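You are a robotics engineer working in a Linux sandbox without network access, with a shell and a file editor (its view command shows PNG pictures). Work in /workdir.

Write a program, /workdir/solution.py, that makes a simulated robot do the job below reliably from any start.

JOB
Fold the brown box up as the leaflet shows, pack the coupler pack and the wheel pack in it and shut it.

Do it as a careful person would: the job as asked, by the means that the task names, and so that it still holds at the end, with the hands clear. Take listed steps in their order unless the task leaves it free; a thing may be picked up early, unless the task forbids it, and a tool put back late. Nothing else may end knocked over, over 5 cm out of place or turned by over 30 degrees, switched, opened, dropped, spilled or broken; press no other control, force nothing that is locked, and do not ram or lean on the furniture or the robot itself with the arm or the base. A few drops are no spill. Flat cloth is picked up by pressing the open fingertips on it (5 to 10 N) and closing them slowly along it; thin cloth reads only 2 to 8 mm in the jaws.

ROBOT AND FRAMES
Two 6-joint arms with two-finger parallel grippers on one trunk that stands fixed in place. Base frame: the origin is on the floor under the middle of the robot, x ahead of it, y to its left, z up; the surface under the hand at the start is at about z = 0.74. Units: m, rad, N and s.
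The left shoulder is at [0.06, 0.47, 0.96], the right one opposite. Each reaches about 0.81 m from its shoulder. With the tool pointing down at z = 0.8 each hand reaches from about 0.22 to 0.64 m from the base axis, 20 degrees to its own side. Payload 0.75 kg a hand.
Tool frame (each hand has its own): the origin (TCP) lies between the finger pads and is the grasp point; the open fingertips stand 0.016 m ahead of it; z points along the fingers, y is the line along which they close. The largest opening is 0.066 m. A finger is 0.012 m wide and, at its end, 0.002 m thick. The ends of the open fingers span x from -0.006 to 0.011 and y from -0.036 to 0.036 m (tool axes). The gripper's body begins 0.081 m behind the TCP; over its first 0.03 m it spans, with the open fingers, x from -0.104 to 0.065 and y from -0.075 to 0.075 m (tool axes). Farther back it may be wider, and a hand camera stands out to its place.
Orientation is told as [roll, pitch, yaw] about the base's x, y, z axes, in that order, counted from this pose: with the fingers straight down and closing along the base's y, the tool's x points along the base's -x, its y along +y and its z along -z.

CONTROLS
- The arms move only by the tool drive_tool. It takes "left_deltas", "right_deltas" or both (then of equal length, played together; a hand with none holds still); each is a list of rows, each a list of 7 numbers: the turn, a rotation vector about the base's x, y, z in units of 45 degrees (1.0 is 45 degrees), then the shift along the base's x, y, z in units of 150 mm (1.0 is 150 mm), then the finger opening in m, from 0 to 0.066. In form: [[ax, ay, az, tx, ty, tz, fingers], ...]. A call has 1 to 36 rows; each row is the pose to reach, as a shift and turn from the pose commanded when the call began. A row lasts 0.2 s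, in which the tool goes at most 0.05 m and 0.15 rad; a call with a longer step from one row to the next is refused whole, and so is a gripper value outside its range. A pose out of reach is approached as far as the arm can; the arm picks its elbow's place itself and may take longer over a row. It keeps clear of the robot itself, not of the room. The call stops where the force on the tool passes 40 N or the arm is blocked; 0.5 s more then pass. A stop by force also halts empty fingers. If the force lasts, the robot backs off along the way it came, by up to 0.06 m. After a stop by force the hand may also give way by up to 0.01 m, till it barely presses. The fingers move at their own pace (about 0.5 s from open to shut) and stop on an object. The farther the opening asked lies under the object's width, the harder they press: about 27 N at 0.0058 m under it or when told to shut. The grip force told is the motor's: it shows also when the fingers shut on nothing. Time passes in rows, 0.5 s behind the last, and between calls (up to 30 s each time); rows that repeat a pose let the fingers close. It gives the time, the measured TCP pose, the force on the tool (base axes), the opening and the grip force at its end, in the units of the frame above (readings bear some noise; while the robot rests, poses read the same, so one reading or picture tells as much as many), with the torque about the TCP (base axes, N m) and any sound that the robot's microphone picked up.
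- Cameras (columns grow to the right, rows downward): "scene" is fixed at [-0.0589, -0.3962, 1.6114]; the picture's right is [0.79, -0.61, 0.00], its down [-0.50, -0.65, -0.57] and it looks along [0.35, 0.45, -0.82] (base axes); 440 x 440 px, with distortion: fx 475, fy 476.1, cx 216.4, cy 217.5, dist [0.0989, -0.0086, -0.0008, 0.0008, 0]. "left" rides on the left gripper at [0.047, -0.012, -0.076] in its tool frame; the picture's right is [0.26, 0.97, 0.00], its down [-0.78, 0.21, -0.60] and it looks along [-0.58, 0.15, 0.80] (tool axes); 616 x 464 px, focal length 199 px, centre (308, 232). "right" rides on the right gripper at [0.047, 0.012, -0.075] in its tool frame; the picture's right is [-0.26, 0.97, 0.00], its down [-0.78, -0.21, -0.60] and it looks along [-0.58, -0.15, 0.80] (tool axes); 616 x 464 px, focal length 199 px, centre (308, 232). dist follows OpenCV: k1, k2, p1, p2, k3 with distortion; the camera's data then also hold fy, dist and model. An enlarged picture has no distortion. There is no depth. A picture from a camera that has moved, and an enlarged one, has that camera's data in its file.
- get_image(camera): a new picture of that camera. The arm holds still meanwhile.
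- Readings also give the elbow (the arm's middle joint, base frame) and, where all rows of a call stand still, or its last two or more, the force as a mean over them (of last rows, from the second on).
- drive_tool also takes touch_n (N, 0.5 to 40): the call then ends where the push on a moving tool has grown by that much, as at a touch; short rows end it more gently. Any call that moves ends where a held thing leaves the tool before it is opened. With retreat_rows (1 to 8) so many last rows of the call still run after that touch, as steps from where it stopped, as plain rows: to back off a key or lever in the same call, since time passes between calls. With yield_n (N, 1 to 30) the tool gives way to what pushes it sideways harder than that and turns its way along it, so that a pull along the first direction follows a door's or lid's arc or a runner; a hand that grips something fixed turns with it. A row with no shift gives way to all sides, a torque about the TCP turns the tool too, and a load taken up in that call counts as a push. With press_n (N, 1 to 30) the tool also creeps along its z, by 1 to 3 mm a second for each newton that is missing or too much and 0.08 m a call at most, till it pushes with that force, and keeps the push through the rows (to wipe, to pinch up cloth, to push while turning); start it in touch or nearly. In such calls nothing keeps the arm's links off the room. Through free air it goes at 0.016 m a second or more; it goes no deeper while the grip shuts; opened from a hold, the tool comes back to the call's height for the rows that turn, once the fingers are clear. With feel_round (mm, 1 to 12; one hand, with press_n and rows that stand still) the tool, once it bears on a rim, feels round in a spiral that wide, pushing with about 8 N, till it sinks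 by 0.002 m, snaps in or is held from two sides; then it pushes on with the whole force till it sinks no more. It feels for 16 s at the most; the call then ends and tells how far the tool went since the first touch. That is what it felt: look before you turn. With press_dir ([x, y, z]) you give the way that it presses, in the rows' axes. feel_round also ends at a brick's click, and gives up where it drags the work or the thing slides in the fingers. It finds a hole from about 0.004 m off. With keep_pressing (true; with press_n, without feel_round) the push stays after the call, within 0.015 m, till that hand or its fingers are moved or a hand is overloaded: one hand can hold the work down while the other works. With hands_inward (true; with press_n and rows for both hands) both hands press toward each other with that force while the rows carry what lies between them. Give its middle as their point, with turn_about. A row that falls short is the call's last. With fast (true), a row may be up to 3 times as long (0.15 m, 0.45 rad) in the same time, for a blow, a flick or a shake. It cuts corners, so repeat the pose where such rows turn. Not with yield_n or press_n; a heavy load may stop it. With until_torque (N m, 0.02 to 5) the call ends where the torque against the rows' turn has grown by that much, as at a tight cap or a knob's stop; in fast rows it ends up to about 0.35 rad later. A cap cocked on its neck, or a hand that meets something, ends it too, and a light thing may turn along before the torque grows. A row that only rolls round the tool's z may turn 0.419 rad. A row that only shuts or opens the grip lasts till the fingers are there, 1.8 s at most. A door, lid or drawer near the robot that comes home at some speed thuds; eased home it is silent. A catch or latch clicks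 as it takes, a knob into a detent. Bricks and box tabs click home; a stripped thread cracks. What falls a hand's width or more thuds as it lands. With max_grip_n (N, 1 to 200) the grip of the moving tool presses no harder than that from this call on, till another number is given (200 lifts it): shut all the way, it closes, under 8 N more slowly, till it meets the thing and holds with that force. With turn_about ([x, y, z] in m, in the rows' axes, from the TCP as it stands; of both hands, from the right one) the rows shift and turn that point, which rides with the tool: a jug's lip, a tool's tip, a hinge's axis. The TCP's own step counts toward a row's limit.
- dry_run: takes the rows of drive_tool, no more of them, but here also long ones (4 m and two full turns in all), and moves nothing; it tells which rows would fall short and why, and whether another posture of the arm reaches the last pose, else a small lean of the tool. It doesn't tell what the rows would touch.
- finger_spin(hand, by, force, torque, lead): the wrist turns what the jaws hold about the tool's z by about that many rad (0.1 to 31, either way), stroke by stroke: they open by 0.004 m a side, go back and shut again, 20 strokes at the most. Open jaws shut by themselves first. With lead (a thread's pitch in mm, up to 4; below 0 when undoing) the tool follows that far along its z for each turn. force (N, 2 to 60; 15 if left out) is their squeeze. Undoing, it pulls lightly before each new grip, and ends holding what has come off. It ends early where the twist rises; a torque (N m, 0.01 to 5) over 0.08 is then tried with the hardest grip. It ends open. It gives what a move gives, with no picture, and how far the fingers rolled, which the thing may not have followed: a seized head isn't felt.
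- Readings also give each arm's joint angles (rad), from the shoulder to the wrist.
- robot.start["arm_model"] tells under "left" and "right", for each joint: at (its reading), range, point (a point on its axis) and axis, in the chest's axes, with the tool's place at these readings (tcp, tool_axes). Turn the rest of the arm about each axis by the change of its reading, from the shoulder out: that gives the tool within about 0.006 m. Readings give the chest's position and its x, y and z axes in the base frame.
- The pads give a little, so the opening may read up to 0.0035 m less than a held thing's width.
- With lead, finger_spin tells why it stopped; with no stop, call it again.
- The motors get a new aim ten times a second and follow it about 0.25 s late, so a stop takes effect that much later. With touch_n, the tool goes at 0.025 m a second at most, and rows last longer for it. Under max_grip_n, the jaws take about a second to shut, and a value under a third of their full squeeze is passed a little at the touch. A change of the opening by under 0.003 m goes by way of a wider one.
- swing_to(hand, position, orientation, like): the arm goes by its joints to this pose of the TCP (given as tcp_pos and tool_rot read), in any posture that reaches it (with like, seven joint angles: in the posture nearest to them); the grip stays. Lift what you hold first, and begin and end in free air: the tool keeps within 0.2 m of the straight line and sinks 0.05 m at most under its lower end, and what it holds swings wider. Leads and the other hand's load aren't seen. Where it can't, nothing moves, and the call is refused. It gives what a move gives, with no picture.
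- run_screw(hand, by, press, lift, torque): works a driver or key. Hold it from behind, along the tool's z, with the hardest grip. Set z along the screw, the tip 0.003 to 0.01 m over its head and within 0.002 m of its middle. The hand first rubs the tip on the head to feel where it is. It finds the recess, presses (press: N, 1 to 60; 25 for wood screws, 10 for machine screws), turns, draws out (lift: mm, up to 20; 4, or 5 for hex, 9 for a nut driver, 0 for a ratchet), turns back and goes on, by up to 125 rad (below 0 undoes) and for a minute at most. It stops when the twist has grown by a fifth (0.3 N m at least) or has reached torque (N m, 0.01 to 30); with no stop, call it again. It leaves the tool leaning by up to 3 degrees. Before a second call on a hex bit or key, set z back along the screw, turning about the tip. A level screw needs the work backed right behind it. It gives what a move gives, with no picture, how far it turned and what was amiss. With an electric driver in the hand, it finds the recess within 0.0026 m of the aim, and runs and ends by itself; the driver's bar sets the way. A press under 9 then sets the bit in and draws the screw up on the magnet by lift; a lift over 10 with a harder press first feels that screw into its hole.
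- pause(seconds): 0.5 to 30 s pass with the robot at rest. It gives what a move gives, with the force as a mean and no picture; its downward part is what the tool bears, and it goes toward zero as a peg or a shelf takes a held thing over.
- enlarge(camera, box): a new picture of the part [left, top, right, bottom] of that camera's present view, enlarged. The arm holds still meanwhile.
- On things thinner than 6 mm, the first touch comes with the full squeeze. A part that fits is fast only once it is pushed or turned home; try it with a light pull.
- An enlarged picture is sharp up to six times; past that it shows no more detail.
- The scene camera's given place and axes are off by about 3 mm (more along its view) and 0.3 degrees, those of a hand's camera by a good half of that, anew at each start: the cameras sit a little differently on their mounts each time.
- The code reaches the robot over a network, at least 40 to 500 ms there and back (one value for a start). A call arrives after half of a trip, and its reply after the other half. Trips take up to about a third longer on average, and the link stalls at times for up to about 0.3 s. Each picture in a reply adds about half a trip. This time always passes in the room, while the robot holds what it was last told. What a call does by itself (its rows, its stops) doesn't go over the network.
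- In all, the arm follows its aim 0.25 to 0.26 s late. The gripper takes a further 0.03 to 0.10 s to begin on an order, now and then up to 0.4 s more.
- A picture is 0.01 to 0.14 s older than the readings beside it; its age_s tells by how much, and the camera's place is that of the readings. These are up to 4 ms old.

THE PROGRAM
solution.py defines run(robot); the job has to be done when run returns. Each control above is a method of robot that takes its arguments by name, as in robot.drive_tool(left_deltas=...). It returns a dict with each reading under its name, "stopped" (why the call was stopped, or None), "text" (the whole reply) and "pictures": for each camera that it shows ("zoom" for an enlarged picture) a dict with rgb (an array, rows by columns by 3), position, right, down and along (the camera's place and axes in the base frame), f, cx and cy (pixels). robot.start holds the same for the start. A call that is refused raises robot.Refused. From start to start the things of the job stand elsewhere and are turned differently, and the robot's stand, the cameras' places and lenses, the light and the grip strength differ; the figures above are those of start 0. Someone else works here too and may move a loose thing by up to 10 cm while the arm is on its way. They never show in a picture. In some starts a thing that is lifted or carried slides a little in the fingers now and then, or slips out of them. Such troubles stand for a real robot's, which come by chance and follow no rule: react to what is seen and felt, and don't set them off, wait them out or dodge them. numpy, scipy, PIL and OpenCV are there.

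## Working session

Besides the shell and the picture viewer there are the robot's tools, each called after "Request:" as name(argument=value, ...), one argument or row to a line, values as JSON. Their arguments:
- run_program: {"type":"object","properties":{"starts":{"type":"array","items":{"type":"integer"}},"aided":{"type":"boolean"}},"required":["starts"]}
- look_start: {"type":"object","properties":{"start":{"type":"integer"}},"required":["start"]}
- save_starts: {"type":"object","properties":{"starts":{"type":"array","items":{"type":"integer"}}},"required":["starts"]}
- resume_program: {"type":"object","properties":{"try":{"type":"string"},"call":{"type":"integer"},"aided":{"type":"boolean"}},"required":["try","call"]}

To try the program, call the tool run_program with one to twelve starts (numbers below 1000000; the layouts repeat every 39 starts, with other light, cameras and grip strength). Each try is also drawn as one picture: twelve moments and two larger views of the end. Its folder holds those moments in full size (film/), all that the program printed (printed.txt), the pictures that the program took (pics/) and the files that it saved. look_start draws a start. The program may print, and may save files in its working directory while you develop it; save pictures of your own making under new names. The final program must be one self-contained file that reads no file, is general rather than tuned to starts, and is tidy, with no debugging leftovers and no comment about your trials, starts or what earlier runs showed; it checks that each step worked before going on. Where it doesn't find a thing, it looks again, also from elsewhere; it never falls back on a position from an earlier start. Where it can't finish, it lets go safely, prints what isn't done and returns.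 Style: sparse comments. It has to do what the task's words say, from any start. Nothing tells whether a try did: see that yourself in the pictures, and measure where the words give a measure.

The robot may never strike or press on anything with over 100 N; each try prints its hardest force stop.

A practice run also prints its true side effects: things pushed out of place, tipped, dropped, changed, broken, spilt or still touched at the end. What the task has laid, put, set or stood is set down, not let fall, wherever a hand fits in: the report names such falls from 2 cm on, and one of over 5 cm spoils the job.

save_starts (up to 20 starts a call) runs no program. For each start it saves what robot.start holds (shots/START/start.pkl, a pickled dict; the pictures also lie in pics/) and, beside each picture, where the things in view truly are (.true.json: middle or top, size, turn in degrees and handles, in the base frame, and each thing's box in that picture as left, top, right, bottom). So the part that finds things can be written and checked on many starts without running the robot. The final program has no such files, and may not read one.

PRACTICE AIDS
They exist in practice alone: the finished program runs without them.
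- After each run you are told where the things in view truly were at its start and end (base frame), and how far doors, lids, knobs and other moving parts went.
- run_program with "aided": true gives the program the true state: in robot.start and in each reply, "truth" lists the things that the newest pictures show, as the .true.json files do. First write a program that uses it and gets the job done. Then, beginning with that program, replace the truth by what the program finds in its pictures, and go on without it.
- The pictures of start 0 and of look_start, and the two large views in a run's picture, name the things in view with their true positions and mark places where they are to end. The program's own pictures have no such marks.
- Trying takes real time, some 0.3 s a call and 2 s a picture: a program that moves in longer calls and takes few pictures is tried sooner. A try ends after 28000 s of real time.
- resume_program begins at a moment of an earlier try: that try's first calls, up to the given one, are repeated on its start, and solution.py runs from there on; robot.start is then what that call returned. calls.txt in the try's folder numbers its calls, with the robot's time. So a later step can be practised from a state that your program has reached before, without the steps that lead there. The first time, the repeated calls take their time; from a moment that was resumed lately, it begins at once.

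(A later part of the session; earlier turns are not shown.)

Request:
run_program(
  starts=[401,402,403,404,407,409,410,411],
  aided=true,
)

```text
start 401: the program ran to its end; ended at 845 s after 310 calls; force stops 0; side effects: none; picture: runs/057_start401/film.png
truly, at the start (base frame, m): brown box middle [0.39, -0.009, 0.741], turned 13.0 degrees; coupler pack middle [0.348, 0.402, 0.748], turned -135.0 degrees; brown box inside top [0.389, -0.007, 0.743], turned 13.0 degrees; wheel pack middle [0.402, -0.428, 0.748], turned -147.0 degrees; brown box wall top middle [0.418, -0.129, 0.741], turned to -0.0 degrees (shut 90.0, open 0.0); brown box inner wall middle [0.425, -0.157, 0.741], turned to -0.0 degrees (shut 90.0, open 0.0); brown box front wall middle [0.411, -0.101, 0.741], turned to -0.0 degrees (shut 90.0, open 0.0); brown box right lid wing middle [0.454, 0.199, 0.741], turned to 0.0 degrees (shut 90.0, open 0.0); brown box lid middle [0.347, 0.171, 0.741], turned to -0.0 degrees (shut 90.0, open 0.0); brown box lid flap middle [0.327, 0.253, 0.741], turned to 0.0 degrees (shut 90.0, open 0.0); brown box left front ear middle [0.293, -0.129, 0.741], turned to -0.0 degrees (shut 90.0, open 0.0); brown box right back ear middle [0.487, 0.111, 0.741], turned to 0.0 degrees (shut 90.0, open 0.0); brown box back wall middle [0.368, 0.084, 0.741], turned to -0.0 degrees (shut 90.0, open 0.0); brown box right front ear middle [0.53, -0.073, 0.741], turned to -0.0 degrees (shut 90.0, open 0.0); brown box left side middle [0.271, -0.037, 0.741], turned to 0.0 degrees (shut 90.0, open 0.0); brown box left lid wing middle [0.238, 0.148, 0.741], turned to 0.0 degrees (shut 90.0, open 0.0)
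truly, at the end (base frame, m): brown box inside top [0.366, -0.014, 0.743], turned -3.0 degrees; brown box wall top middle [0.362, -0.082, 0.792], turned to 90.9 degrees (shut 90.0, open 0.0); brown box front wall middle [0.362, -0.085, 0.767], turned to 89.4 degrees (shut 90.0, open 0.0); brown box inner wall middle [0.362, -0.078, 0.767], turned to 88.3 degrees (shut 90.0, open 0.0); brown box lid flap middle [0.363, -0.074, 0.766], turned to 84.8 degrees (shut 90.0, open 0.0); brown box lid middle [0.366, -0.009, 0.79], turned to 94.9 degrees (shut 90.0, open 0.0); brown box right side middle [0.462, -0.022, 0.767], turned to 89.8 degrees (shut 90.0, open 0.0); brown box left side middle [0.27, -0.01, 0.767], turned to 89.9 degrees (shut 90.0, open 0.0); brown box back wall middle [0.37, 0.054, 0.767], turned to 87.7 degrees (shut 90.0, open 0.0); box leaflet middle [0.724, 0.077, 0.873], turned -88.0 degrees
truly, parts that move: brown box wall top turns from 90 (shut) to 0 (open) degrees: -0 at the start, -0.3 to 97.5 on the way, 90.9 at the end; brown box inner wall turns from 90 (shut) to 0 (open) degrees: -0 at the start, -0 to 109.5 on the way, 88.3 at the end; brown box front wall turns from 90 (shut) to 0 (open) degrees: -0 at the start, -2.7 to 90.5 on the way, 89.4 at the end; brown box right lid wing turns from 90 (shut) to 0 (open) degrees: 0 at the start, 0 to 151.6 on the way, 89.1 at the end; brown box lid turns from 90 (shut) to 0 (open) degrees: -0 at the start, -5.4 to 95 on the way, 94.9 at the end; brown box lid flap turns from 90 (shut) to 0 (open) degrees: 0 at the start, -24 to 121.8 on the way, 84.8 at the end; brown box left front ear turns from 90 (shut) to 0 (open) degrees: -0 at the start, -64.3 to 143.1 on the way, 89.6 at the end; brown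 box right back ear turns from 90 (shut) to 0 (open) degrees: 0 at the start, -39.8 to 150.4 on the way, 89.5 at the end

start 402: the program ran to its end; ended at 795 s after 296 calls; force stops 0; side effects: none; picture: runs/057_start402/film.png
truly, at the start (base frame, m): brown box middle [0.408, -0.061, 0.741], turned 22.0 degrees; coupler pack middle [0.326, 0.358, 0.748], turned -68.0 degrees; brown box inside top [0.407, -0.059, 0.743], turned 22.0 degrees; wheel pack middle [0.346, -0.269, 0.748], turned -46.0 degrees; brown box left front ear middle [0.33, -0.194, 0.741], turned to -0.0 degrees (shut 90.0, open 0.0); brown box wall top middle [0.454, -0.175, 0.741], turned to -0.0 degrees (shut 90.0, open 0.0); brown box front wall middle [0.443, -0.149, 0.741], turned to -0.0 degrees (shut 90.0, open 0.0); brown box inner wall middle [0.465, -0.202, 0.741], turned to -0.0 degrees (shut 90.0, open 0.0); brown box left side middle [0.295, -0.106, 0.741], turned to 0.0 degrees (shut 90.0, open 0.0); brown box lid middle [0.339, 0.11, 0.741], turned to -0.0 degrees (shut 90.0, open 0.0); brown box lid flap middle [0.308, 0.189, 0.741], turned to 0.0 degrees (shut 90.0, open 0.0); brown box back wall middle [0.373, 0.027, 0.741], turned to -0.0 degrees (shut 90.0, open 0.0); brown box left lid wing middle [0.235, 0.072, 0.741], turned to 0.0 degrees (shut 90.0, open 0.0); brown box right lid wing middle [0.441, 0.155, 0.741], turned to 0.0 degrees (shut 90.0, open 0.0); brown box left back ear middle [0.26, -0.019, 0.741], turned to 0.0 degrees (shut 90.0, open 0.0); brown box right back ear middle [0.486, 0.072, 0.741], turned to 0.0 degrees (shut 90.0, open 0.0)
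truly, at the end (base frame, m): brown box wall top middle [0.388, -0.026, 0.793], turned to 86.6 degrees (shut 90.0, open 0.0); brown box front wall middle [0.388, -0.03, 0.767], turned to 89.4 degrees (shut 90.0, open 0.0); brown box inner wall middle [0.388, -0.023, 0.768], turned to 92.6 degrees (shut 90.0, open 0.0); brown box lid flap middle [0.388, -0.018, 0.765], turned to 84.5 degrees (shut 90.0, open 0.0); brown box lid middle [0.388, 0.047, 0.789], turned to 95.2 degrees (shut 90.0, open 0.0); brown box back wall middle [0.388, 0.11, 0.767], turned to 87.7 degrees (shut 90.0, open 0.0); brown box left lid wing middle [0.296, 0.045, 0.77], turned to 89.6 degrees (shut 90.0, open 0.0); brown box left side middle [0.291, 0.04, 0.767], turned to 90.0 degrees (shut 90.0, open 0.0); brown box right side middle [0.484, 0.039, 0.767], turned to 89.8 degrees (shut 90.0, open 0.0)
truly, parts that move: brown box left front ear turns from 90 (shut) to 0 (open) degrees: -0 at the start, -65.1 to 142.6 on the way, 89.6 at the end; brown box wall top turns from 90 (shut) to 0 (open) degrees: -0 at the start, -0.1 to 97.3 on the way, 86.6 at the end; brown box front wall turns from 90 (shut) to 0 (open) degrees: -0 at the start, -2.8 to 90.5 on the way, 89.4 at the end; brown box inner wall turns from 90 (shut) to 0 (open) degrees: -0 at the start, -0 to 110 on the way, 92.6 at the end; brown box left side turns from 90 (shut) to 0 (open) degrees: 0 at the start, 0 to 156.8 on the way, 90 at the end; brown box lid turns from 90 (shut) to 0 (open) degrees: -0 at the start, -7.2 to 95.4 on the way, 95.2 at the end; brown box lid flap turns from 90 (shut) to 0 (open) degrees: 0 at the start, -31.7 to 118 on the way, 84.5 at the end; brown box back wall turns from 90 (shut)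 to 0 (open) degrees: -0 at the start, -3.2 to 90.5 on the way, 87.7 at the end

start 403: the program ran to its end; ended at 682 s after 259 calls; force stops 0; side effects: none; picture: runs/057_start403/film.png
truly, at the start (base frame, m): brown box middle [0.372, -0.09, 0.741], turned -6.0 degrees; coupler pack middle [0.568, 0.261, 0.748], turned 118.0 degrees; brown box inside top [0.372, -0.088, 0.743], turned -6.0 degrees; wheel pack middle [0.326, -0.369, 0.748], turned 21.0 degrees; brown box inner wall middle [0.356, -0.241, 0.741], turned to -0.0 degrees (shut 90.0, open 0.0); brown box wall top middle [0.359, -0.213, 0.741], turned to -0.0 degrees (shut 90.0, open 0.0); brown box right front ear middle [0.484, -0.197, 0.741], turned to -0.0 degrees (shut 90.0, open 0.0); brown box front wall middle [0.362, -0.184, 0.741], turned to -0.0 degrees (shut 90.0, open 0.0); brown box right side middle [0.494, -0.102, 0.741], turned to 0.0 degrees (shut 90.0, open 0.0); brown box left back ear middle [0.26, 0.016, 0.741], turned to 0.0 degrees (shut 90.0, open 0.0); brown box left lid wing middle [0.281, 0.108, 0.741], turned to 0.0 degrees (shut 90.0, open 0.0); brown box left front ear middle [0.241, -0.172, 0.741], turned to -0.0 degrees (shut 90.0, open 0.0); brown box back wall middle [0.382, 0.004, 0.741], turned to -0.0 degrees (shut 90.0, open 0.0); brown box lid middle [0.391, 0.093, 0.741], turned to -0.0 degrees (shut 90.0, open 0.0); brown box left side middle [0.25, -0.077, 0.741], turned to 0.0 degrees (shut 90.0, open 0.0); brown box lid flap middle [0.4, 0.178, 0.741], turned to 0.0 degrees (shut 90.0, open 0.0)
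truly, at the end (base frame, m): brown box wall top middle [0.37, -0.078, 0.793], turned to 88.3 degrees (shut 90.0, open 0.0); brown box front wall middle [0.37, -0.082, 0.767], turned to 89.4 degrees (shut 90.0, open 0.0); brown box lid flap middle [0.37, -0.07, 0.77], turned to 86.5 degrees (shut 90.0, open 0.0); brown box inner wall middle [0.37, -0.075, 0.768], turned to 90.9 degrees (shut 90.0, open 0.0); brown box lid middle [0.373, -0.005, 0.792], turned to 93.2 degrees (shut 90.0, open 0.0); brown box left lid wing middle [0.28, -0.004, 0.772], turned to 89.6 degrees (shut 90.0, open 0.0); brown box back wall middle [0.375, 0.058, 0.767], turned to 87.5 degrees (shut 90.0, open 0.0); brown box left side middle [0.276, -0.009, 0.767], turned to 89.9 degrees (shut 90.0, open 0.0); brown box right side middle [0.469, -0.016, 0.767], turned to 89.9 degrees (shut 90.0, open 0.0); box leaflet middle [0.708, -0.039, 0.873], turned -95.0 degrees
truly, parts that move: brown box inner wall turns from 90 (shut) to 0 (open) degrees: -0 at the start, -0 to 109.7 on the way, 90.9 at the end; brown box wall top turns from 90 (shut) to 0 (open) degrees: -0 at the start, -0.1 to 97.5 on the way, 88.3 at the end; brown box right front ear turns from 90 (shut) to 0 (open) degrees: -0 at the start, -61.2 to 142.5 on the way, 89.6 at the end; brown box front wall turns from 90 (shut) to 0 (open) degrees: -0 at the start, -4.3 to 90.5 on the way, 89.4 at the end; brown box right side turns from 90 (shut) to 0 (open) degrees: 0 at the start, 0 to 155.8 on the way, 89.9 at the end; brown box left back ear turns from 90 (shut) to 0 (open) degrees: 0 at the start, -60.6 to 150.1 on the way, 89.5 at the end; brown box left lid wing turns from 90 (shut) to 0 (open) degrees: 0 at the start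, 0 to 152.5 on the way, 89.6 at the end; brown box left front ear turns from 90 (shut) to 0 (open) degrees: -0 at the start, -60.6 to 143 on the way, 89.6 at the end

start 404: the program ran to its end; ended at 792 s after 292 calls; force stops 0; side effects: none; picture: runs/057_start404/film.png
truly, at the start (base frame, m): brown box middle [0.381, -0.017, 0.741], turned 18.0 degrees; coupler pack middle [0.317, 0.509, 0.748], turned -108.0 degrees; brown box inside top [0.381, -0.016, 0.743], turned 18.0 degrees; wheel pack middle [0.299, -0.315, 0.748], turned 85.0 degrees; brown box left front ear middle [0.294, -0.145, 0.741], turned to -0.0 degrees (shut 90.0, open 0.0); brown box front wall middle [0.41, -0.108, 0.741], turned to -0.0 degrees (shut 90.0, open 0.0); brown box lid middle [0.325, 0.158, 0.741], turned to -0.0 degrees (shut 90.0, open 0.0); brown box wall top middle [0.419, -0.135, 0.741], turned to -0.0 degrees (shut 90.0, open 0.0); brown box left side middle [0.265, -0.055, 0.741], turned to 0.0 degrees (shut 90.0, open 0.0); brown box inner wall middle [0.428, -0.162, 0.741], turned to -0.0 degrees (shut 90.0, open 0.0); brown box back wall middle [0.352, 0.073, 0.741], turned to -0.0 degrees (shut 90.0, open 0.0); brown box lid flap middle [0.299, 0.239, 0.741], turned to 0.0 degrees (shut 90.0, open 0.0); brown box left lid wing middle [0.218, 0.127, 0.741], turned to 0.0 degrees (shut 90.0, open 0.0); brown box right lid wing middle [0.43, 0.195, 0.741], turned to 0.0 degrees (shut 90.0, open 0.0); brown box left back ear middle [0.236, 0.035, 0.741], turned to 0.0 degrees (shut 90.0, open 0.0); brown box right back ear middle [0.468, 0.11, 0.741], turned to 0.0 degrees (shut 90.0, open 0.0)
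truly, at the end (base frame, m): brown box wall top middle [0.385, -0.03, 0.793], turned to 82.9 degrees (shut 90.0, open 0.0); brown box front wall middle [0.385, -0.033, 0.767], turned to 89.5 degrees (shut 90.0, open 0.0); brown box inner wall middle [0.385, -0.026, 0.768], turned to 96.3 degrees (shut 90.0, open 0.0); brown box lid flap middle [0.385, -0.022, 0.765], turned to 84.5 degrees (shut 90.0, open 0.0); brown box lid middle [0.383, 0.043, 0.789], turned to 95.2 degrees (shut 90.0, open 0.0); brown box back wall middle [0.381, 0.106, 0.767], turned to 87.7 degrees (shut 90.0, open 0.0); brown box left side middle [0.286, 0.033, 0.767], turned to 90.0 degrees (shut 90.0, open 0.0); brown box right side middle [0.479, 0.039, 0.767], turned to 89.8 degrees (shut 90.0, open 0.0); box leaflet middle [0.706, 0.098, 0.873], turned -95.0 degrees
truly, parts that move: brown box left front ear turns from 90 (shut) to 0 (open) degrees: -0 at the start, -61.9 to 143.1 on the way, 89.6 at the end; brown box front wall turns from 90 (shut) to 0 (open) degrees: -0 at the start, -3.3 to 90.6 on the way, 89.5 at the end; brown box lid turns from 90 (shut) to 0 (open) degrees: -0 at the start, -7.1 to 95.4 on the way, 95.2 at the end; brown box wall top turns from 90 (shut) to 0 (open) degrees: -0 at the start, -0 to 97.4 on the way, 82.9 at the end; brown box left side turns from 90 (shut) to 0 (open) degrees: 0 at the start, 0 to 155.7 on the way, 90 at the end; brown box inner wall turns from 90 (shut) to 0 (open) degrees: -0 at the start, -0.1 to 109.7 on the way, 96.3 at the end; brown box back wall turns from 90 (shut) to 0 (open) degrees: -0 at the start, -3.2 to 90.5 on the way, 87.7 at the end; brown box lid flap turns from 90 (shut) to 0 (open) degrees: 0 at the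 start, -33.9 to 123 on the way, 84.5 at the end

start 407: the program ran to its end; ended at 723 s after 260 calls; force stops 0; side effects: none; picture: runs/057_start407/film.png
truly, at the start (base frame, m): brown box middle [0.392, -0.106, 0.741], turned 37.0 degrees; coupler pack middle [0.541, 0.415, 0.748], turned 36.0 degrees; brown box inside top [0.391, -0.105, 0.743], turned 37.0 degrees; wheel pack middle [0.417, -0.464, 0.748], turned 12.0 degrees; brown box left front ear middle [0.352, -0.256, 0.741], turned to -0.0 degrees (shut 90.0, open 0.0); brown box left side middle [0.294, -0.18, 0.741], turned to 0.0 degrees (shut 90.0, open 0.0); brown box lid middle [0.281, 0.041, 0.741], turned to -0.0 degrees (shut 90.0, open 0.0); brown box front wall middle [0.449, -0.182, 0.741], turned to -0.0 degrees (shut 90.0, open 0.0); brown box wall top middle [0.466, -0.205, 0.741], turned to -0.0 degrees (shut 90.0, open 0.0); brown box lid flap middle [0.23, 0.109, 0.741], turned to 0.0 degrees (shut 90.0, open 0.0); brown box inner wall middle [0.484, -0.228, 0.741], turned to -0.0 degrees (shut 90.0, open 0.0); brown box back wall middle [0.335, -0.031, 0.741], turned to -0.0 degrees (shut 90.0, open 0.0); brown box right lid wing middle [0.368, 0.11, 0.741], turned to 0.0 degrees (shut 90.0, open 0.0); brown box left lid wing middle [0.19, -0.024, 0.741], turned to 0.0 degrees (shut 90.0, open 0.0); brown box left back ear middle [0.238, -0.105, 0.741], turned to 0.0 degrees (shut 90.0, open 0.0); brown box right back ear middle [0.433, 0.043, 0.741], turned to 0.0 degrees (shut 90.0, open 0.0)
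truly, at the end (base frame, m): brown box wall top middle [0.362, -0.075, 0.793], turned to 89.6 degrees (shut 90.0, open 0.0); brown box front wall middle [0.362, -0.079, 0.767], turned to 89.4 degrees (shut 90.0, open 0.0); brown box inner wall middle [0.362, -0.072, 0.767], turned to 89.6 degrees (shut 90.0, open 0.0); brown box lid flap middle [0.363, -0.067, 0.768], turned to 86.0 degrees (shut 90.0, open 0.0); brown box lid middle [0.365, -0.002, 0.791], turned to 93.7 degrees (shut 90.0, open 0.0); brown box back wall middle [0.367, 0.061, 0.767], turned to 87.6 degrees (shut 90.0, open 0.0); brown box left side middle [0.268, -0.006, 0.767], turned to 90.0 degrees (shut 90.0, open 0.0); brown box right side middle [0.461, -0.013, 0.767], turned to 90.1 degrees (shut 90.0, open 0.0); box leaflet middle [0.738, -0.078, 0.873], turned -79.0 degrees
truly, parts that move: brown box left front ear turns from 90 (shut) to 0 (open) degrees: -0 at the start, -68.1 to 143.1 on the way, 89.6 at the end; brown box left side turns from 90 (shut) to 0 (open) degrees: 0 at the start, 0 to 157.7 on the way, 90 at the end; brown box lid turns from 90 (shut) to 0 (open) degrees: -0 at the start, -6 to 93.8 on the way, 93.7 at the end; brown box front wall turns from 90 (shut) to 0 (open) degrees: -0 at the start, -3.3 to 90.5 on the way, 89.4 at the end; brown box wall top turns from 90 (shut) to 0 (open) degrees: -0 at the start, -0.1 to 97.3 on the way, 89.6 at the end; brown box lid flap turns from 90 (shut) to 0 (open) degrees: 0 at the start, -34.5 to 118.7 on the way, 86 at the end; brown box inner wall turns from 90 (shut) to 0 (open) degrees: -0 at the start, -0 to 109.3 on the way, 89.6 at the end; brown box back wall turns from 90 (shut) to 0 (open) degrees: -0 at the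 start, -2.5 to 90.5 on the way, 87.6 at the end

start 409: the program ran to its end; ended at 703 s after 270 calls; force stops 0; side effects: none; picture: runs/057_start409/film.png
truly, at the start (base frame, m): brown box middle [0.285, -0.06, 0.741], turned 10.0 degrees; coupler pack middle [0.442, 0.307, 0.748], turned -149.0 degrees; brown box inside top [0.285, -0.058, 0.743], turned 10.0 degrees; wheel pack middle [0.386, -0.341, 0.748], turned -132.0 degrees; brown box right back ear middle [0.389, 0.054, 0.741], turned to 0.0 degrees (shut 90.0, open 0.0); brown box right lid wing middle [0.362, 0.144, 0.741], turned to 0.0 degrees (shut 90.0, open 0.0); brown box inner wall middle [0.312, -0.209, 0.741], turned to -0.0 degrees (shut 90.0, open 0.0); brown box right front ear middle [0.422, -0.132, 0.741], turned to -0.0 degrees (shut 90.0, open 0.0); brown box back wall middle [0.268, 0.034, 0.741], turned to -0.0 degrees (shut 90.0, open 0.0); brown box lid middle [0.253, 0.122, 0.741], turned to -0.0 degrees (shut 90.0, open 0.0); brown box wall top middle [0.307, -0.181, 0.741], turned to -0.0 degrees (shut 90.0, open 0.0); brown box right side middle [0.405, -0.038, 0.741], turned to 0.0 degrees (shut 90.0, open 0.0); brown box front wall middle [0.302, -0.153, 0.741], turned to -0.0 degrees (shut 90.0, open 0.0); brown box lid flap middle [0.238, 0.205, 0.741], turned to 0.0 degrees (shut 90.0, open 0.0); blue lead middle [0.501, -0.532, 0.743]; brown box left side middle [0.165, -0.081, 0.741], turned to 0.0 degrees (shut 90.0, open 0.0)
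truly, at the end (base frame, m): brown box wall top middle [0.367, -0.088, 0.793], turned to 89.2 degrees (shut 90.0, open 0.0); brown box lid flap middle [0.367, -0.08, 0.77], turned to 86.7 degrees (shut 90.0, open 0.0); brown box front wall middle [0.366, -0.091, 0.767], turned to 89.4 degrees (shut 90.0, open 0.0); brown box inner wall middle [0.367, -0.084, 0.768], turned to 90.0 degrees (shut 90.0, open 0.0); brown box lid middle [0.369, -0.015, 0.792], turned to 93.0 degrees (shut 90.0, open 0.0); brown box left lid wing middle [0.277, -0.014, 0.773], turned to 89.7 degrees (shut 90.0, open 0.0); brown box left side middle [0.272, -0.019, 0.767], turned to 89.9 degrees (shut 90.0, open 0.0); brown box right side middle [0.465, -0.025, 0.767], turned to 89.9 degrees (shut 90.0, open 0.0); brown box back wall middle [0.371, 0.048, 0.767], turned to 87.5 degrees (shut 90.0, open 0.0); box leaflet middle [0.694, 0.053, 0.873], turned -78.0 degrees
truly, parts that move: brown box right back ear turns from 90 (shut) to 0 (open) degrees: 0 at the start, -67.1 to 149.4 on the way, 89.5 at the end; brown box right lid wing turns from 90 (shut) to 0 (open) degrees: 0 at the start, 0 to 152.9 on the way, 89.9 at the end; brown box inner wall turns from 90 (shut) to 0 (open) degrees: -0 at the start, -0 to 109.5 on the way, 90 at the end; brown box right front ear turns from 90 (shut) to 0 (open) degrees: -0 at the start, -67.1 to 142.7 on the way, 89.6 at the end; brown box back wall turns from 90 (shut) to 0 (open) degrees: -0 at the start, -2.8 to 90.5 on the way, 87.5 at the end; brown box lid turns from 90 (shut) to 0 (open) degrees: -0 at the start, -4.5 to 93 on the way, 93 at the end; brown box wall top turns from 90 (shut) to 0 (open) degrees: -0 at the start, -0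 to 97.7 on the way, 89.2 at the end; brown box right side turns from 90 (shut) to 0 (open) degrees: 0 at the start, 0 to 157.6 on the way, 89.9 at the end

start 410: the program ran to its end; ended at 803 s after 257 calls; force stops 1, the hardest at 40 N; side effects: none; picture: runs/057_start410/film.png
truly, at the start (base frame, m): brown box middle [0.338, 0.048, 0.741], turned -13.0 degrees; coupler pack middle [0.532, 0.35, 0.748], turned -14.0 degrees; brown box inside top [0.339, 0.05, 0.743], turned -13.0 degrees; wheel pack middle [0.461, -0.332, 0.748], turned 106.0 degrees; brown box back wall middle [0.36, 0.14, 0.741], turned to -0.0 degrees (shut 90.0, open 0.0); brown box left back ear middle [0.241, 0.167, 0.741], turned to 0.0 degrees (shut 90.0, open 0.0); brown box lid middle [0.38, 0.227, 0.741], turned to -0.0 degrees (shut 90.0, open 0.0); brown box left lid wing middle [0.273, 0.255, 0.741], turned to 0.0 degrees (shut 90.0, open 0.0); brown box inner wall middle [0.304, -0.1, 0.741], turned to -0.0 degrees (shut 90.0, open 0.0); brown box left side middle [0.219, 0.076, 0.741], turned to -0.0 degrees (shut 90.0, open 0.0); brown box wall top middle [0.31, -0.073, 0.741], turned to -0.0 degrees (shut 90.0, open 0.0); brown box front wall middle [0.317, -0.044, 0.741], turned to -0.0 degrees (shut 90.0, open 0.0); brown box right back ear middle [0.479, 0.112, 0.741], turned to 0.0 degrees (shut 90.0, open 0.0); brown box right lid wing middle [0.489, 0.205, 0.741], turned to 0.0 degrees (shut 90.0, open 0.0); brown box right front ear middle [0.436, -0.072, 0.741], turned to -0.0 degrees (shut 90.0, open 0.0); brown box lid flap middle [0.4, 0.31, 0.741], turned to 0.0 degrees (shut 90.0, open 0.0)
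truly, at the end (base frame, m): brown box wall top middle [0.364, -0.09, 0.793], turned to 89.3 degrees (shut 90.0, open 0.0); brown box lid flap middle [0.364, -0.082, 0.771], turned to 86.9 degrees (shut 90.0, open 0.0); brown box front wall middle [0.364, -0.094, 0.767], turned to 89.4 degrees (shut 90.0, open 0.0); brown box inner wall middle [0.364, -0.086, 0.768], turned to 89.9 degrees (shut 90.0, open 0.0); brown box lid middle [0.363, -0.017, 0.792], turned to 92.8 degrees (shut 90.0, open 0.0); brown box left lid wing middle [0.271, -0.021, 0.773], turned to 90.3 degrees (shut 90.0, open 0.0); brown box left side middle [0.267, -0.026, 0.767], turned to 90.2 degrees (shut 90.0, open 0.0); brown box back wall middle [0.362, 0.046, 0.767], turned to 87.5 degrees (shut 90.0, open 0.0); brown box right side middle [0.459, -0.023, 0.767], turned to 90.2 degrees (shut 90.0, open 0.0); box leaflet middle [0.713, 0.066, 0.873], turned -90.0 degrees; blue lead middle [0.551, -0.432, 0.743]
truly, parts that move: brown box back wall turns from 90 (shut) to 0 (open) degrees: -0 at the start, -2.8 to 90.5 on the way, 87.5 at the end; brown box left back ear turns from 90 (shut) to 0 (open) degrees: 0 at the start, -68.3 to 149.7 on the way, 89.5 at the end; brown box lid turns from 90 (shut) to 0 (open) degrees: -0 at the start, -4.9 to 92.8 on the way, 92.8 at the end; brown box left lid wing turns from 90 (shut) to 0 (open) degrees: 0 at the start, 0 to 153.1 on the way, 90.3 at the end; brown box inner wall turns from 90 (shut) to 0 (open) degrees: -0 at the start, -0 to 109.3 on the way, 89.9 at the end; brown box left side turns from 90 (shut) to 0 (open) degrees: -0 at the start, -0 to 157.7 on the way, 90.2 at the end; brown box wall top turns from 90 (shut) to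 0 (open) degrees: -0 at the start, -0.1 to 97.6 on the way, 89.3 at the end; brown box front wall turns from 90 (shut) to 0 (open) degrees: -0 at the start, -3.9 to 90.5 on the way, 89.4 at the end

start 411: the program ran to its end; ended at 814 s after 290 calls; force stops 1, the hardest at 40 N; side effects: none; picture: runs/057_start411/film.png
truly, at the start (base frame, m): brown box middle [0.356, -0.074, 0.741], turned 5.0 degrees; coupler pack middle [0.309, 0.29, 0.748], turned 97.0 degrees; brown box inside top [0.356, -0.072, 0.743], turned 5.0 degrees; wheel pack middle [0.331, -0.323, 0.748], turned -45.0 degrees; brown box lid middle [0.34, 0.11, 0.741], turned to -0.0 degrees (shut 90.0, open 0.0); brown box wall top middle [0.366, -0.197, 0.741], turned to -0.0 degrees (shut 90.0, open 0.0); brown box inner wall middle [0.368, -0.226, 0.741], turned to -0.0 degrees (shut 90.0, open 0.0); brown box back wall middle [0.348, 0.02, 0.741], turned to -0.0 degrees (shut 90.0, open 0.0); brown box front wall middle [0.364, -0.168, 0.741], turned to -0.0 degrees (shut 90.0, open 0.0); brown box lid flap middle [0.333, 0.194, 0.741], turned to 0.0 degrees (shut 90.0, open 0.0); brown box left lid wing middle [0.229, 0.103, 0.741], turned to 0.0 degrees (shut 90.0, open 0.0); brown box right lid wing middle [0.451, 0.122, 0.741], turned to 0.0 degrees (shut 90.0, open 0.0); brown box left back ear middle [0.226, 0.01, 0.741], turned to 0.0 degrees (shut 90.0, open 0.0); brown box right front ear middle [0.485, -0.158, 0.741], turned to -0.0 degrees (shut 90.0, open 0.0); brown box left front ear middle [0.242, -0.179, 0.741], turned to -0.0 degrees (shut 90.0, open 0.0); brown box right back ear middle [0.469, 0.03, 0.741], turned to 0.0 degrees (shut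 90.0, open 0.0)
truly, at the end (base frame, m): brown box wall top middle [0.364, -0.079, 0.793], turned to 89.8 degrees (shut 90.0, open 0.0); brown box front wall middle [0.364, -0.082, 0.767], turned to 89.4 degrees (shut 90.0, open 0.0); brown box lid flap middle [0.364, -0.07, 0.77], turned to 86.6 degrees (shut 90.0, open 0.0); brown box inner wall middle [0.364, -0.075, 0.767], turned to 89.4 degrees (shut 90.0, open 0.0); brown box lid middle [0.367, -0.006, 0.792], turned to 93.1 degrees (shut 90.0, open 0.0); brown box left lid wing middle [0.275, -0.004, 0.773], turned to 90.3 degrees (shut 90.0, open 0.0); brown box left side middle [0.27, -0.009, 0.767], turned to 89.9 degrees (shut 90.0, open 0.0); brown box right side middle [0.463, -0.017, 0.767], turned to 89.9 degrees (shut 90.0, open 0.0); brown box back wall middle [0.37, 0.058, 0.767], turned to 87.5 degrees (shut 90.0, open 0.0); box leaflet middle [0.689, 0.033, 0.873], turned -84.0 degrees
truly, parts that move: brown box lid turns from 90 (shut) to 0 (open) degrees: -0 at the start, -3.8 to 94.2 on the way, 93.1 at the end; brown box wall top turns from 90 (shut) to 0 (open) degrees: -0 at the start, -0.1 to 97.6 on the way, 89.8 at the end; brown box inner wall turns from 90 (shut) to 0 (open) degrees: -0 at the start, -0 to 109.1 on the way, 89.4 at the end; brown box back wall turns from 90 (shut) to 0 (open) degrees: -0 at the start, -2.8 to 90.5 on the way, 87.5 at the end; brown box front wall turns from 90 (shut) to 0 (open) degrees: -0 at the start, -4.4 to 90.5 on the way, 89.4 at the end; brown box lid flap turns from 90 (shut) to 0 (open) degrees: 0 at the start, -35.1 to 120 on the way, 86.6 at the end; brown box left lid wing turns from 90 (shut) to 0 (open) degrees: 0 at the start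, 0 to 153.2 on the way, 90.3 at the end; brown box right lid wing turns from 90 (shut) to 0 (open) degrees: 0 at the start, 0 to 153 on the way, 90.2 at the end
```

```bash
cd /workdir && ls && ls dev && wc -l dev/*.py solution.py && python3 dev/s.py 57
```

```text
dev
pics
runs
shots
solution.py
start0
a.png
arm.py
b.png
bak1
box.py
build.py
cal.pkl
cal.py
cal2.py
cal3.py
dbg.py
ed.py
eye.py
f.sh
fing.py
fr.py
geo.py
job.py
kin.py
leaf.pkl
lg.py
lib0.py
main.py
main0.py
mock.py
mockall.sh
mont.py
n.sh
old
ov.py
ov0.png
ov12.png
ov24.png
ov36.png
s.py
sides.py
t1.py
t2.py
t3.py
t4.py
t5.py
t6.py
t7.py
top.py
v.sh
w.sh
x0.py
   237 dev/arm.py
   152 dev/box.py
    12 dev/build.py
    63 dev/cal.py
    32 dev/cal2.py
    35 dev/cal3.py
   114 dev/dbg.py
    11 dev/ed.py
   304 dev/eye.py
    21 dev/fing.py
    13 dev/fr.py
    30 dev/geo.py
   585 dev/job.py
    46 dev/kin.py
    38 dev/lg.py
    82 dev/lib0.py
     5 dev/main.py
     3 dev/main0.py
    74 dev/mock.py
    17 dev/mont.py
    14 dev/ov.py
    18 dev/s.py
    10 dev/sides.py
    32 dev/t1.py
    23 dev/t2.py
    14 dev/t3.py
    12 dev/t4.py
     8 dev/t5.py
     8 dev/t6.py
    21 dev/t7.py
    25 dev/top.py
    31 dev/x0.py
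  1399 solution.py
  3489 total
057_start401 DONE qmin 0.83 survey@18 slidex4@38 sidex2@50 slide@55 sidex2@75 slide@80 sidex3@104 slide@109 side@121 earx2@141 centre@148 earx2@168 rock@177 front@215 tabs@222 back@233 wingx2@256 flap@267 carryx2@292 lid@308
      While trying to fold up the far side: the right hand cannot reach [ 0.5 -0.   0.8].
      While trying to fold up the far side: the right hand cannot reach [ 0.5 -0.   0.8].
     186 stopped in row 4 (right hand): the held thing left the tool; the commanded pose is now the measured one
057_start402 DONE qmin 0.85 survey@18 locate@23 slidex2@33 sidex2@53 slide@58 sidex2@80 earx2@100 centre@107 earx2@127 rock@136 centre@143 front@168 tabs@175 back@186 wingx2@209 flap@220 carryx2@245 lid@261 centrex4@289 look@294
      While trying to fold the far wing: the left hand cannot reach [ 0.5 -0.1  0.8].
      While trying to fold the far wing: the left hand cannot reach [ 0.5 -0.1  0.8].
      While trying to fold the far wing: the left hand cannot reach [ 0.5 -0.1  0.8].
      While trying to fold the far wing: the left hand cannot reach [ 0.5 -0.1  0.8].
      While trying to shut the lid: could not fold the far wing.
057_start403 DONE qmin 0.83 survey@18 carry@30 slide@35 sidex2@57 slide@62 sidex2@82 earx2@102 centre@109 earx2@129 rock@138 front@164 tabs@171 back@182 wingx2@205 flap@216 carryx2@241 lid@257
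     147 stopped in row 4 (right hand): the held thing left the tool; the commanded pose is now the measured one
057_start404 DONE qmin 0.78 survey@18 slidex2@28 sidex2@48 slide@53 sidex2@75 earx2@95 centre@102 earx2@122 rock@131 front@163 tabs@170 back@181 wingx2@204 flap@215 carryx2@241 lid@257 centrex4@285 look@290
     140 stopped in row 4 (right hand): the held thing left the tool; the commanded pose is now the measured one
      While trying to fold the far wing: the left hand cannot reach [ 0.5 -0.1  0.8].
      While trying to fold the far wing: the left hand cannot reach [ 0.5 -0.1  0.8].
      While trying to fold the far wing: the left hand cannot reach [ 0.5 -0.1  0.8].
      While trying to fold the far wing: the left hand cannot reach [ 0.5 -0.1  0.8].
      While trying to shut the lid: could not fold the far wing.
057_start407 DONE qmin 0.8 survey@18 slidex4@38 sidex3@64 slide@69 side@81 earx2@101 centre@108 earx2@128 rock@137 front@164 tabs@171 back@182 wingx2@205 flap@216 carryx2@242 lid@258
     146 stopped in row 4 (right hand): the held thing left the tool; the commanded pose is now the measured one
     147 stopped in row 2 (right hand): the held thing left the tool; the commanded pose is now the measured one
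057_start409 DONE qmin 0.85 survey@18 carry@30 slide@35 sidex2@55 slide@60 sidex2@76 slide@81 side@93 earx2@113 centre@120 earx2@140 rock@149 front@176 tabs@183 back@194 wingx2@217 flap@228 carryx2@252 lid@268
     158 stopped in row 4 (right hand): the held thing left the tool; the commanded pose is now the measured one
     159 stopped in row 2 (right hand): the held thing left the tool; the commanded pose is now the measured one
057_start410 DONE qmin 0.88 survey@18 slide@23 sidex2@41 slide@46 side@54 slide@59 sidex2@79 earx2@99 centre@106 earx2@126 rock@135 front@162 tabs@169 back@180 wingx2@203 flap@214 carryx2@239 lid@255
     144 stopped in row 4 (right hand): the held thing left the tool; the commanded pose is now the measured one
     157 stopped in row 5 (right hand): the force on the tool passed its limit at 40 N (the readings are from after the stop); the commande
      While trying to lock the front wall: a hand was stopped on its way.
057_start411 DONE qmin 0.87 survey@18 carry@30 slide@35 sidex2@53 slide@58 side@66 slide@71 sidex4@109 earx2@129 centre@136 earx2@156 rock@165 front@195 tabs@202 back@213 wingx2@236 flap@247 carryx2@272 lid@288
     174 stopped in row 4 (right hand): the held thing left the tool; the commanded pose is now the measured one
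     175 stopped in row 2 (right hand): the held thing left the tool; the commanded pose is now the measured one
     176 stopped in row 1 (right hand): the held thing left the tool; the commanded pose is now the measured one
     179 stopped in row 3 (right hand): the held thing left the tool; the commanded pose is now the measured one
     190 stopped in row 2 (right hand): the force on the tool passed its limit at 40 N (the readings are from after the stop); the commande
      While trying to lock the front wall: a hand was stopped on its way.
```

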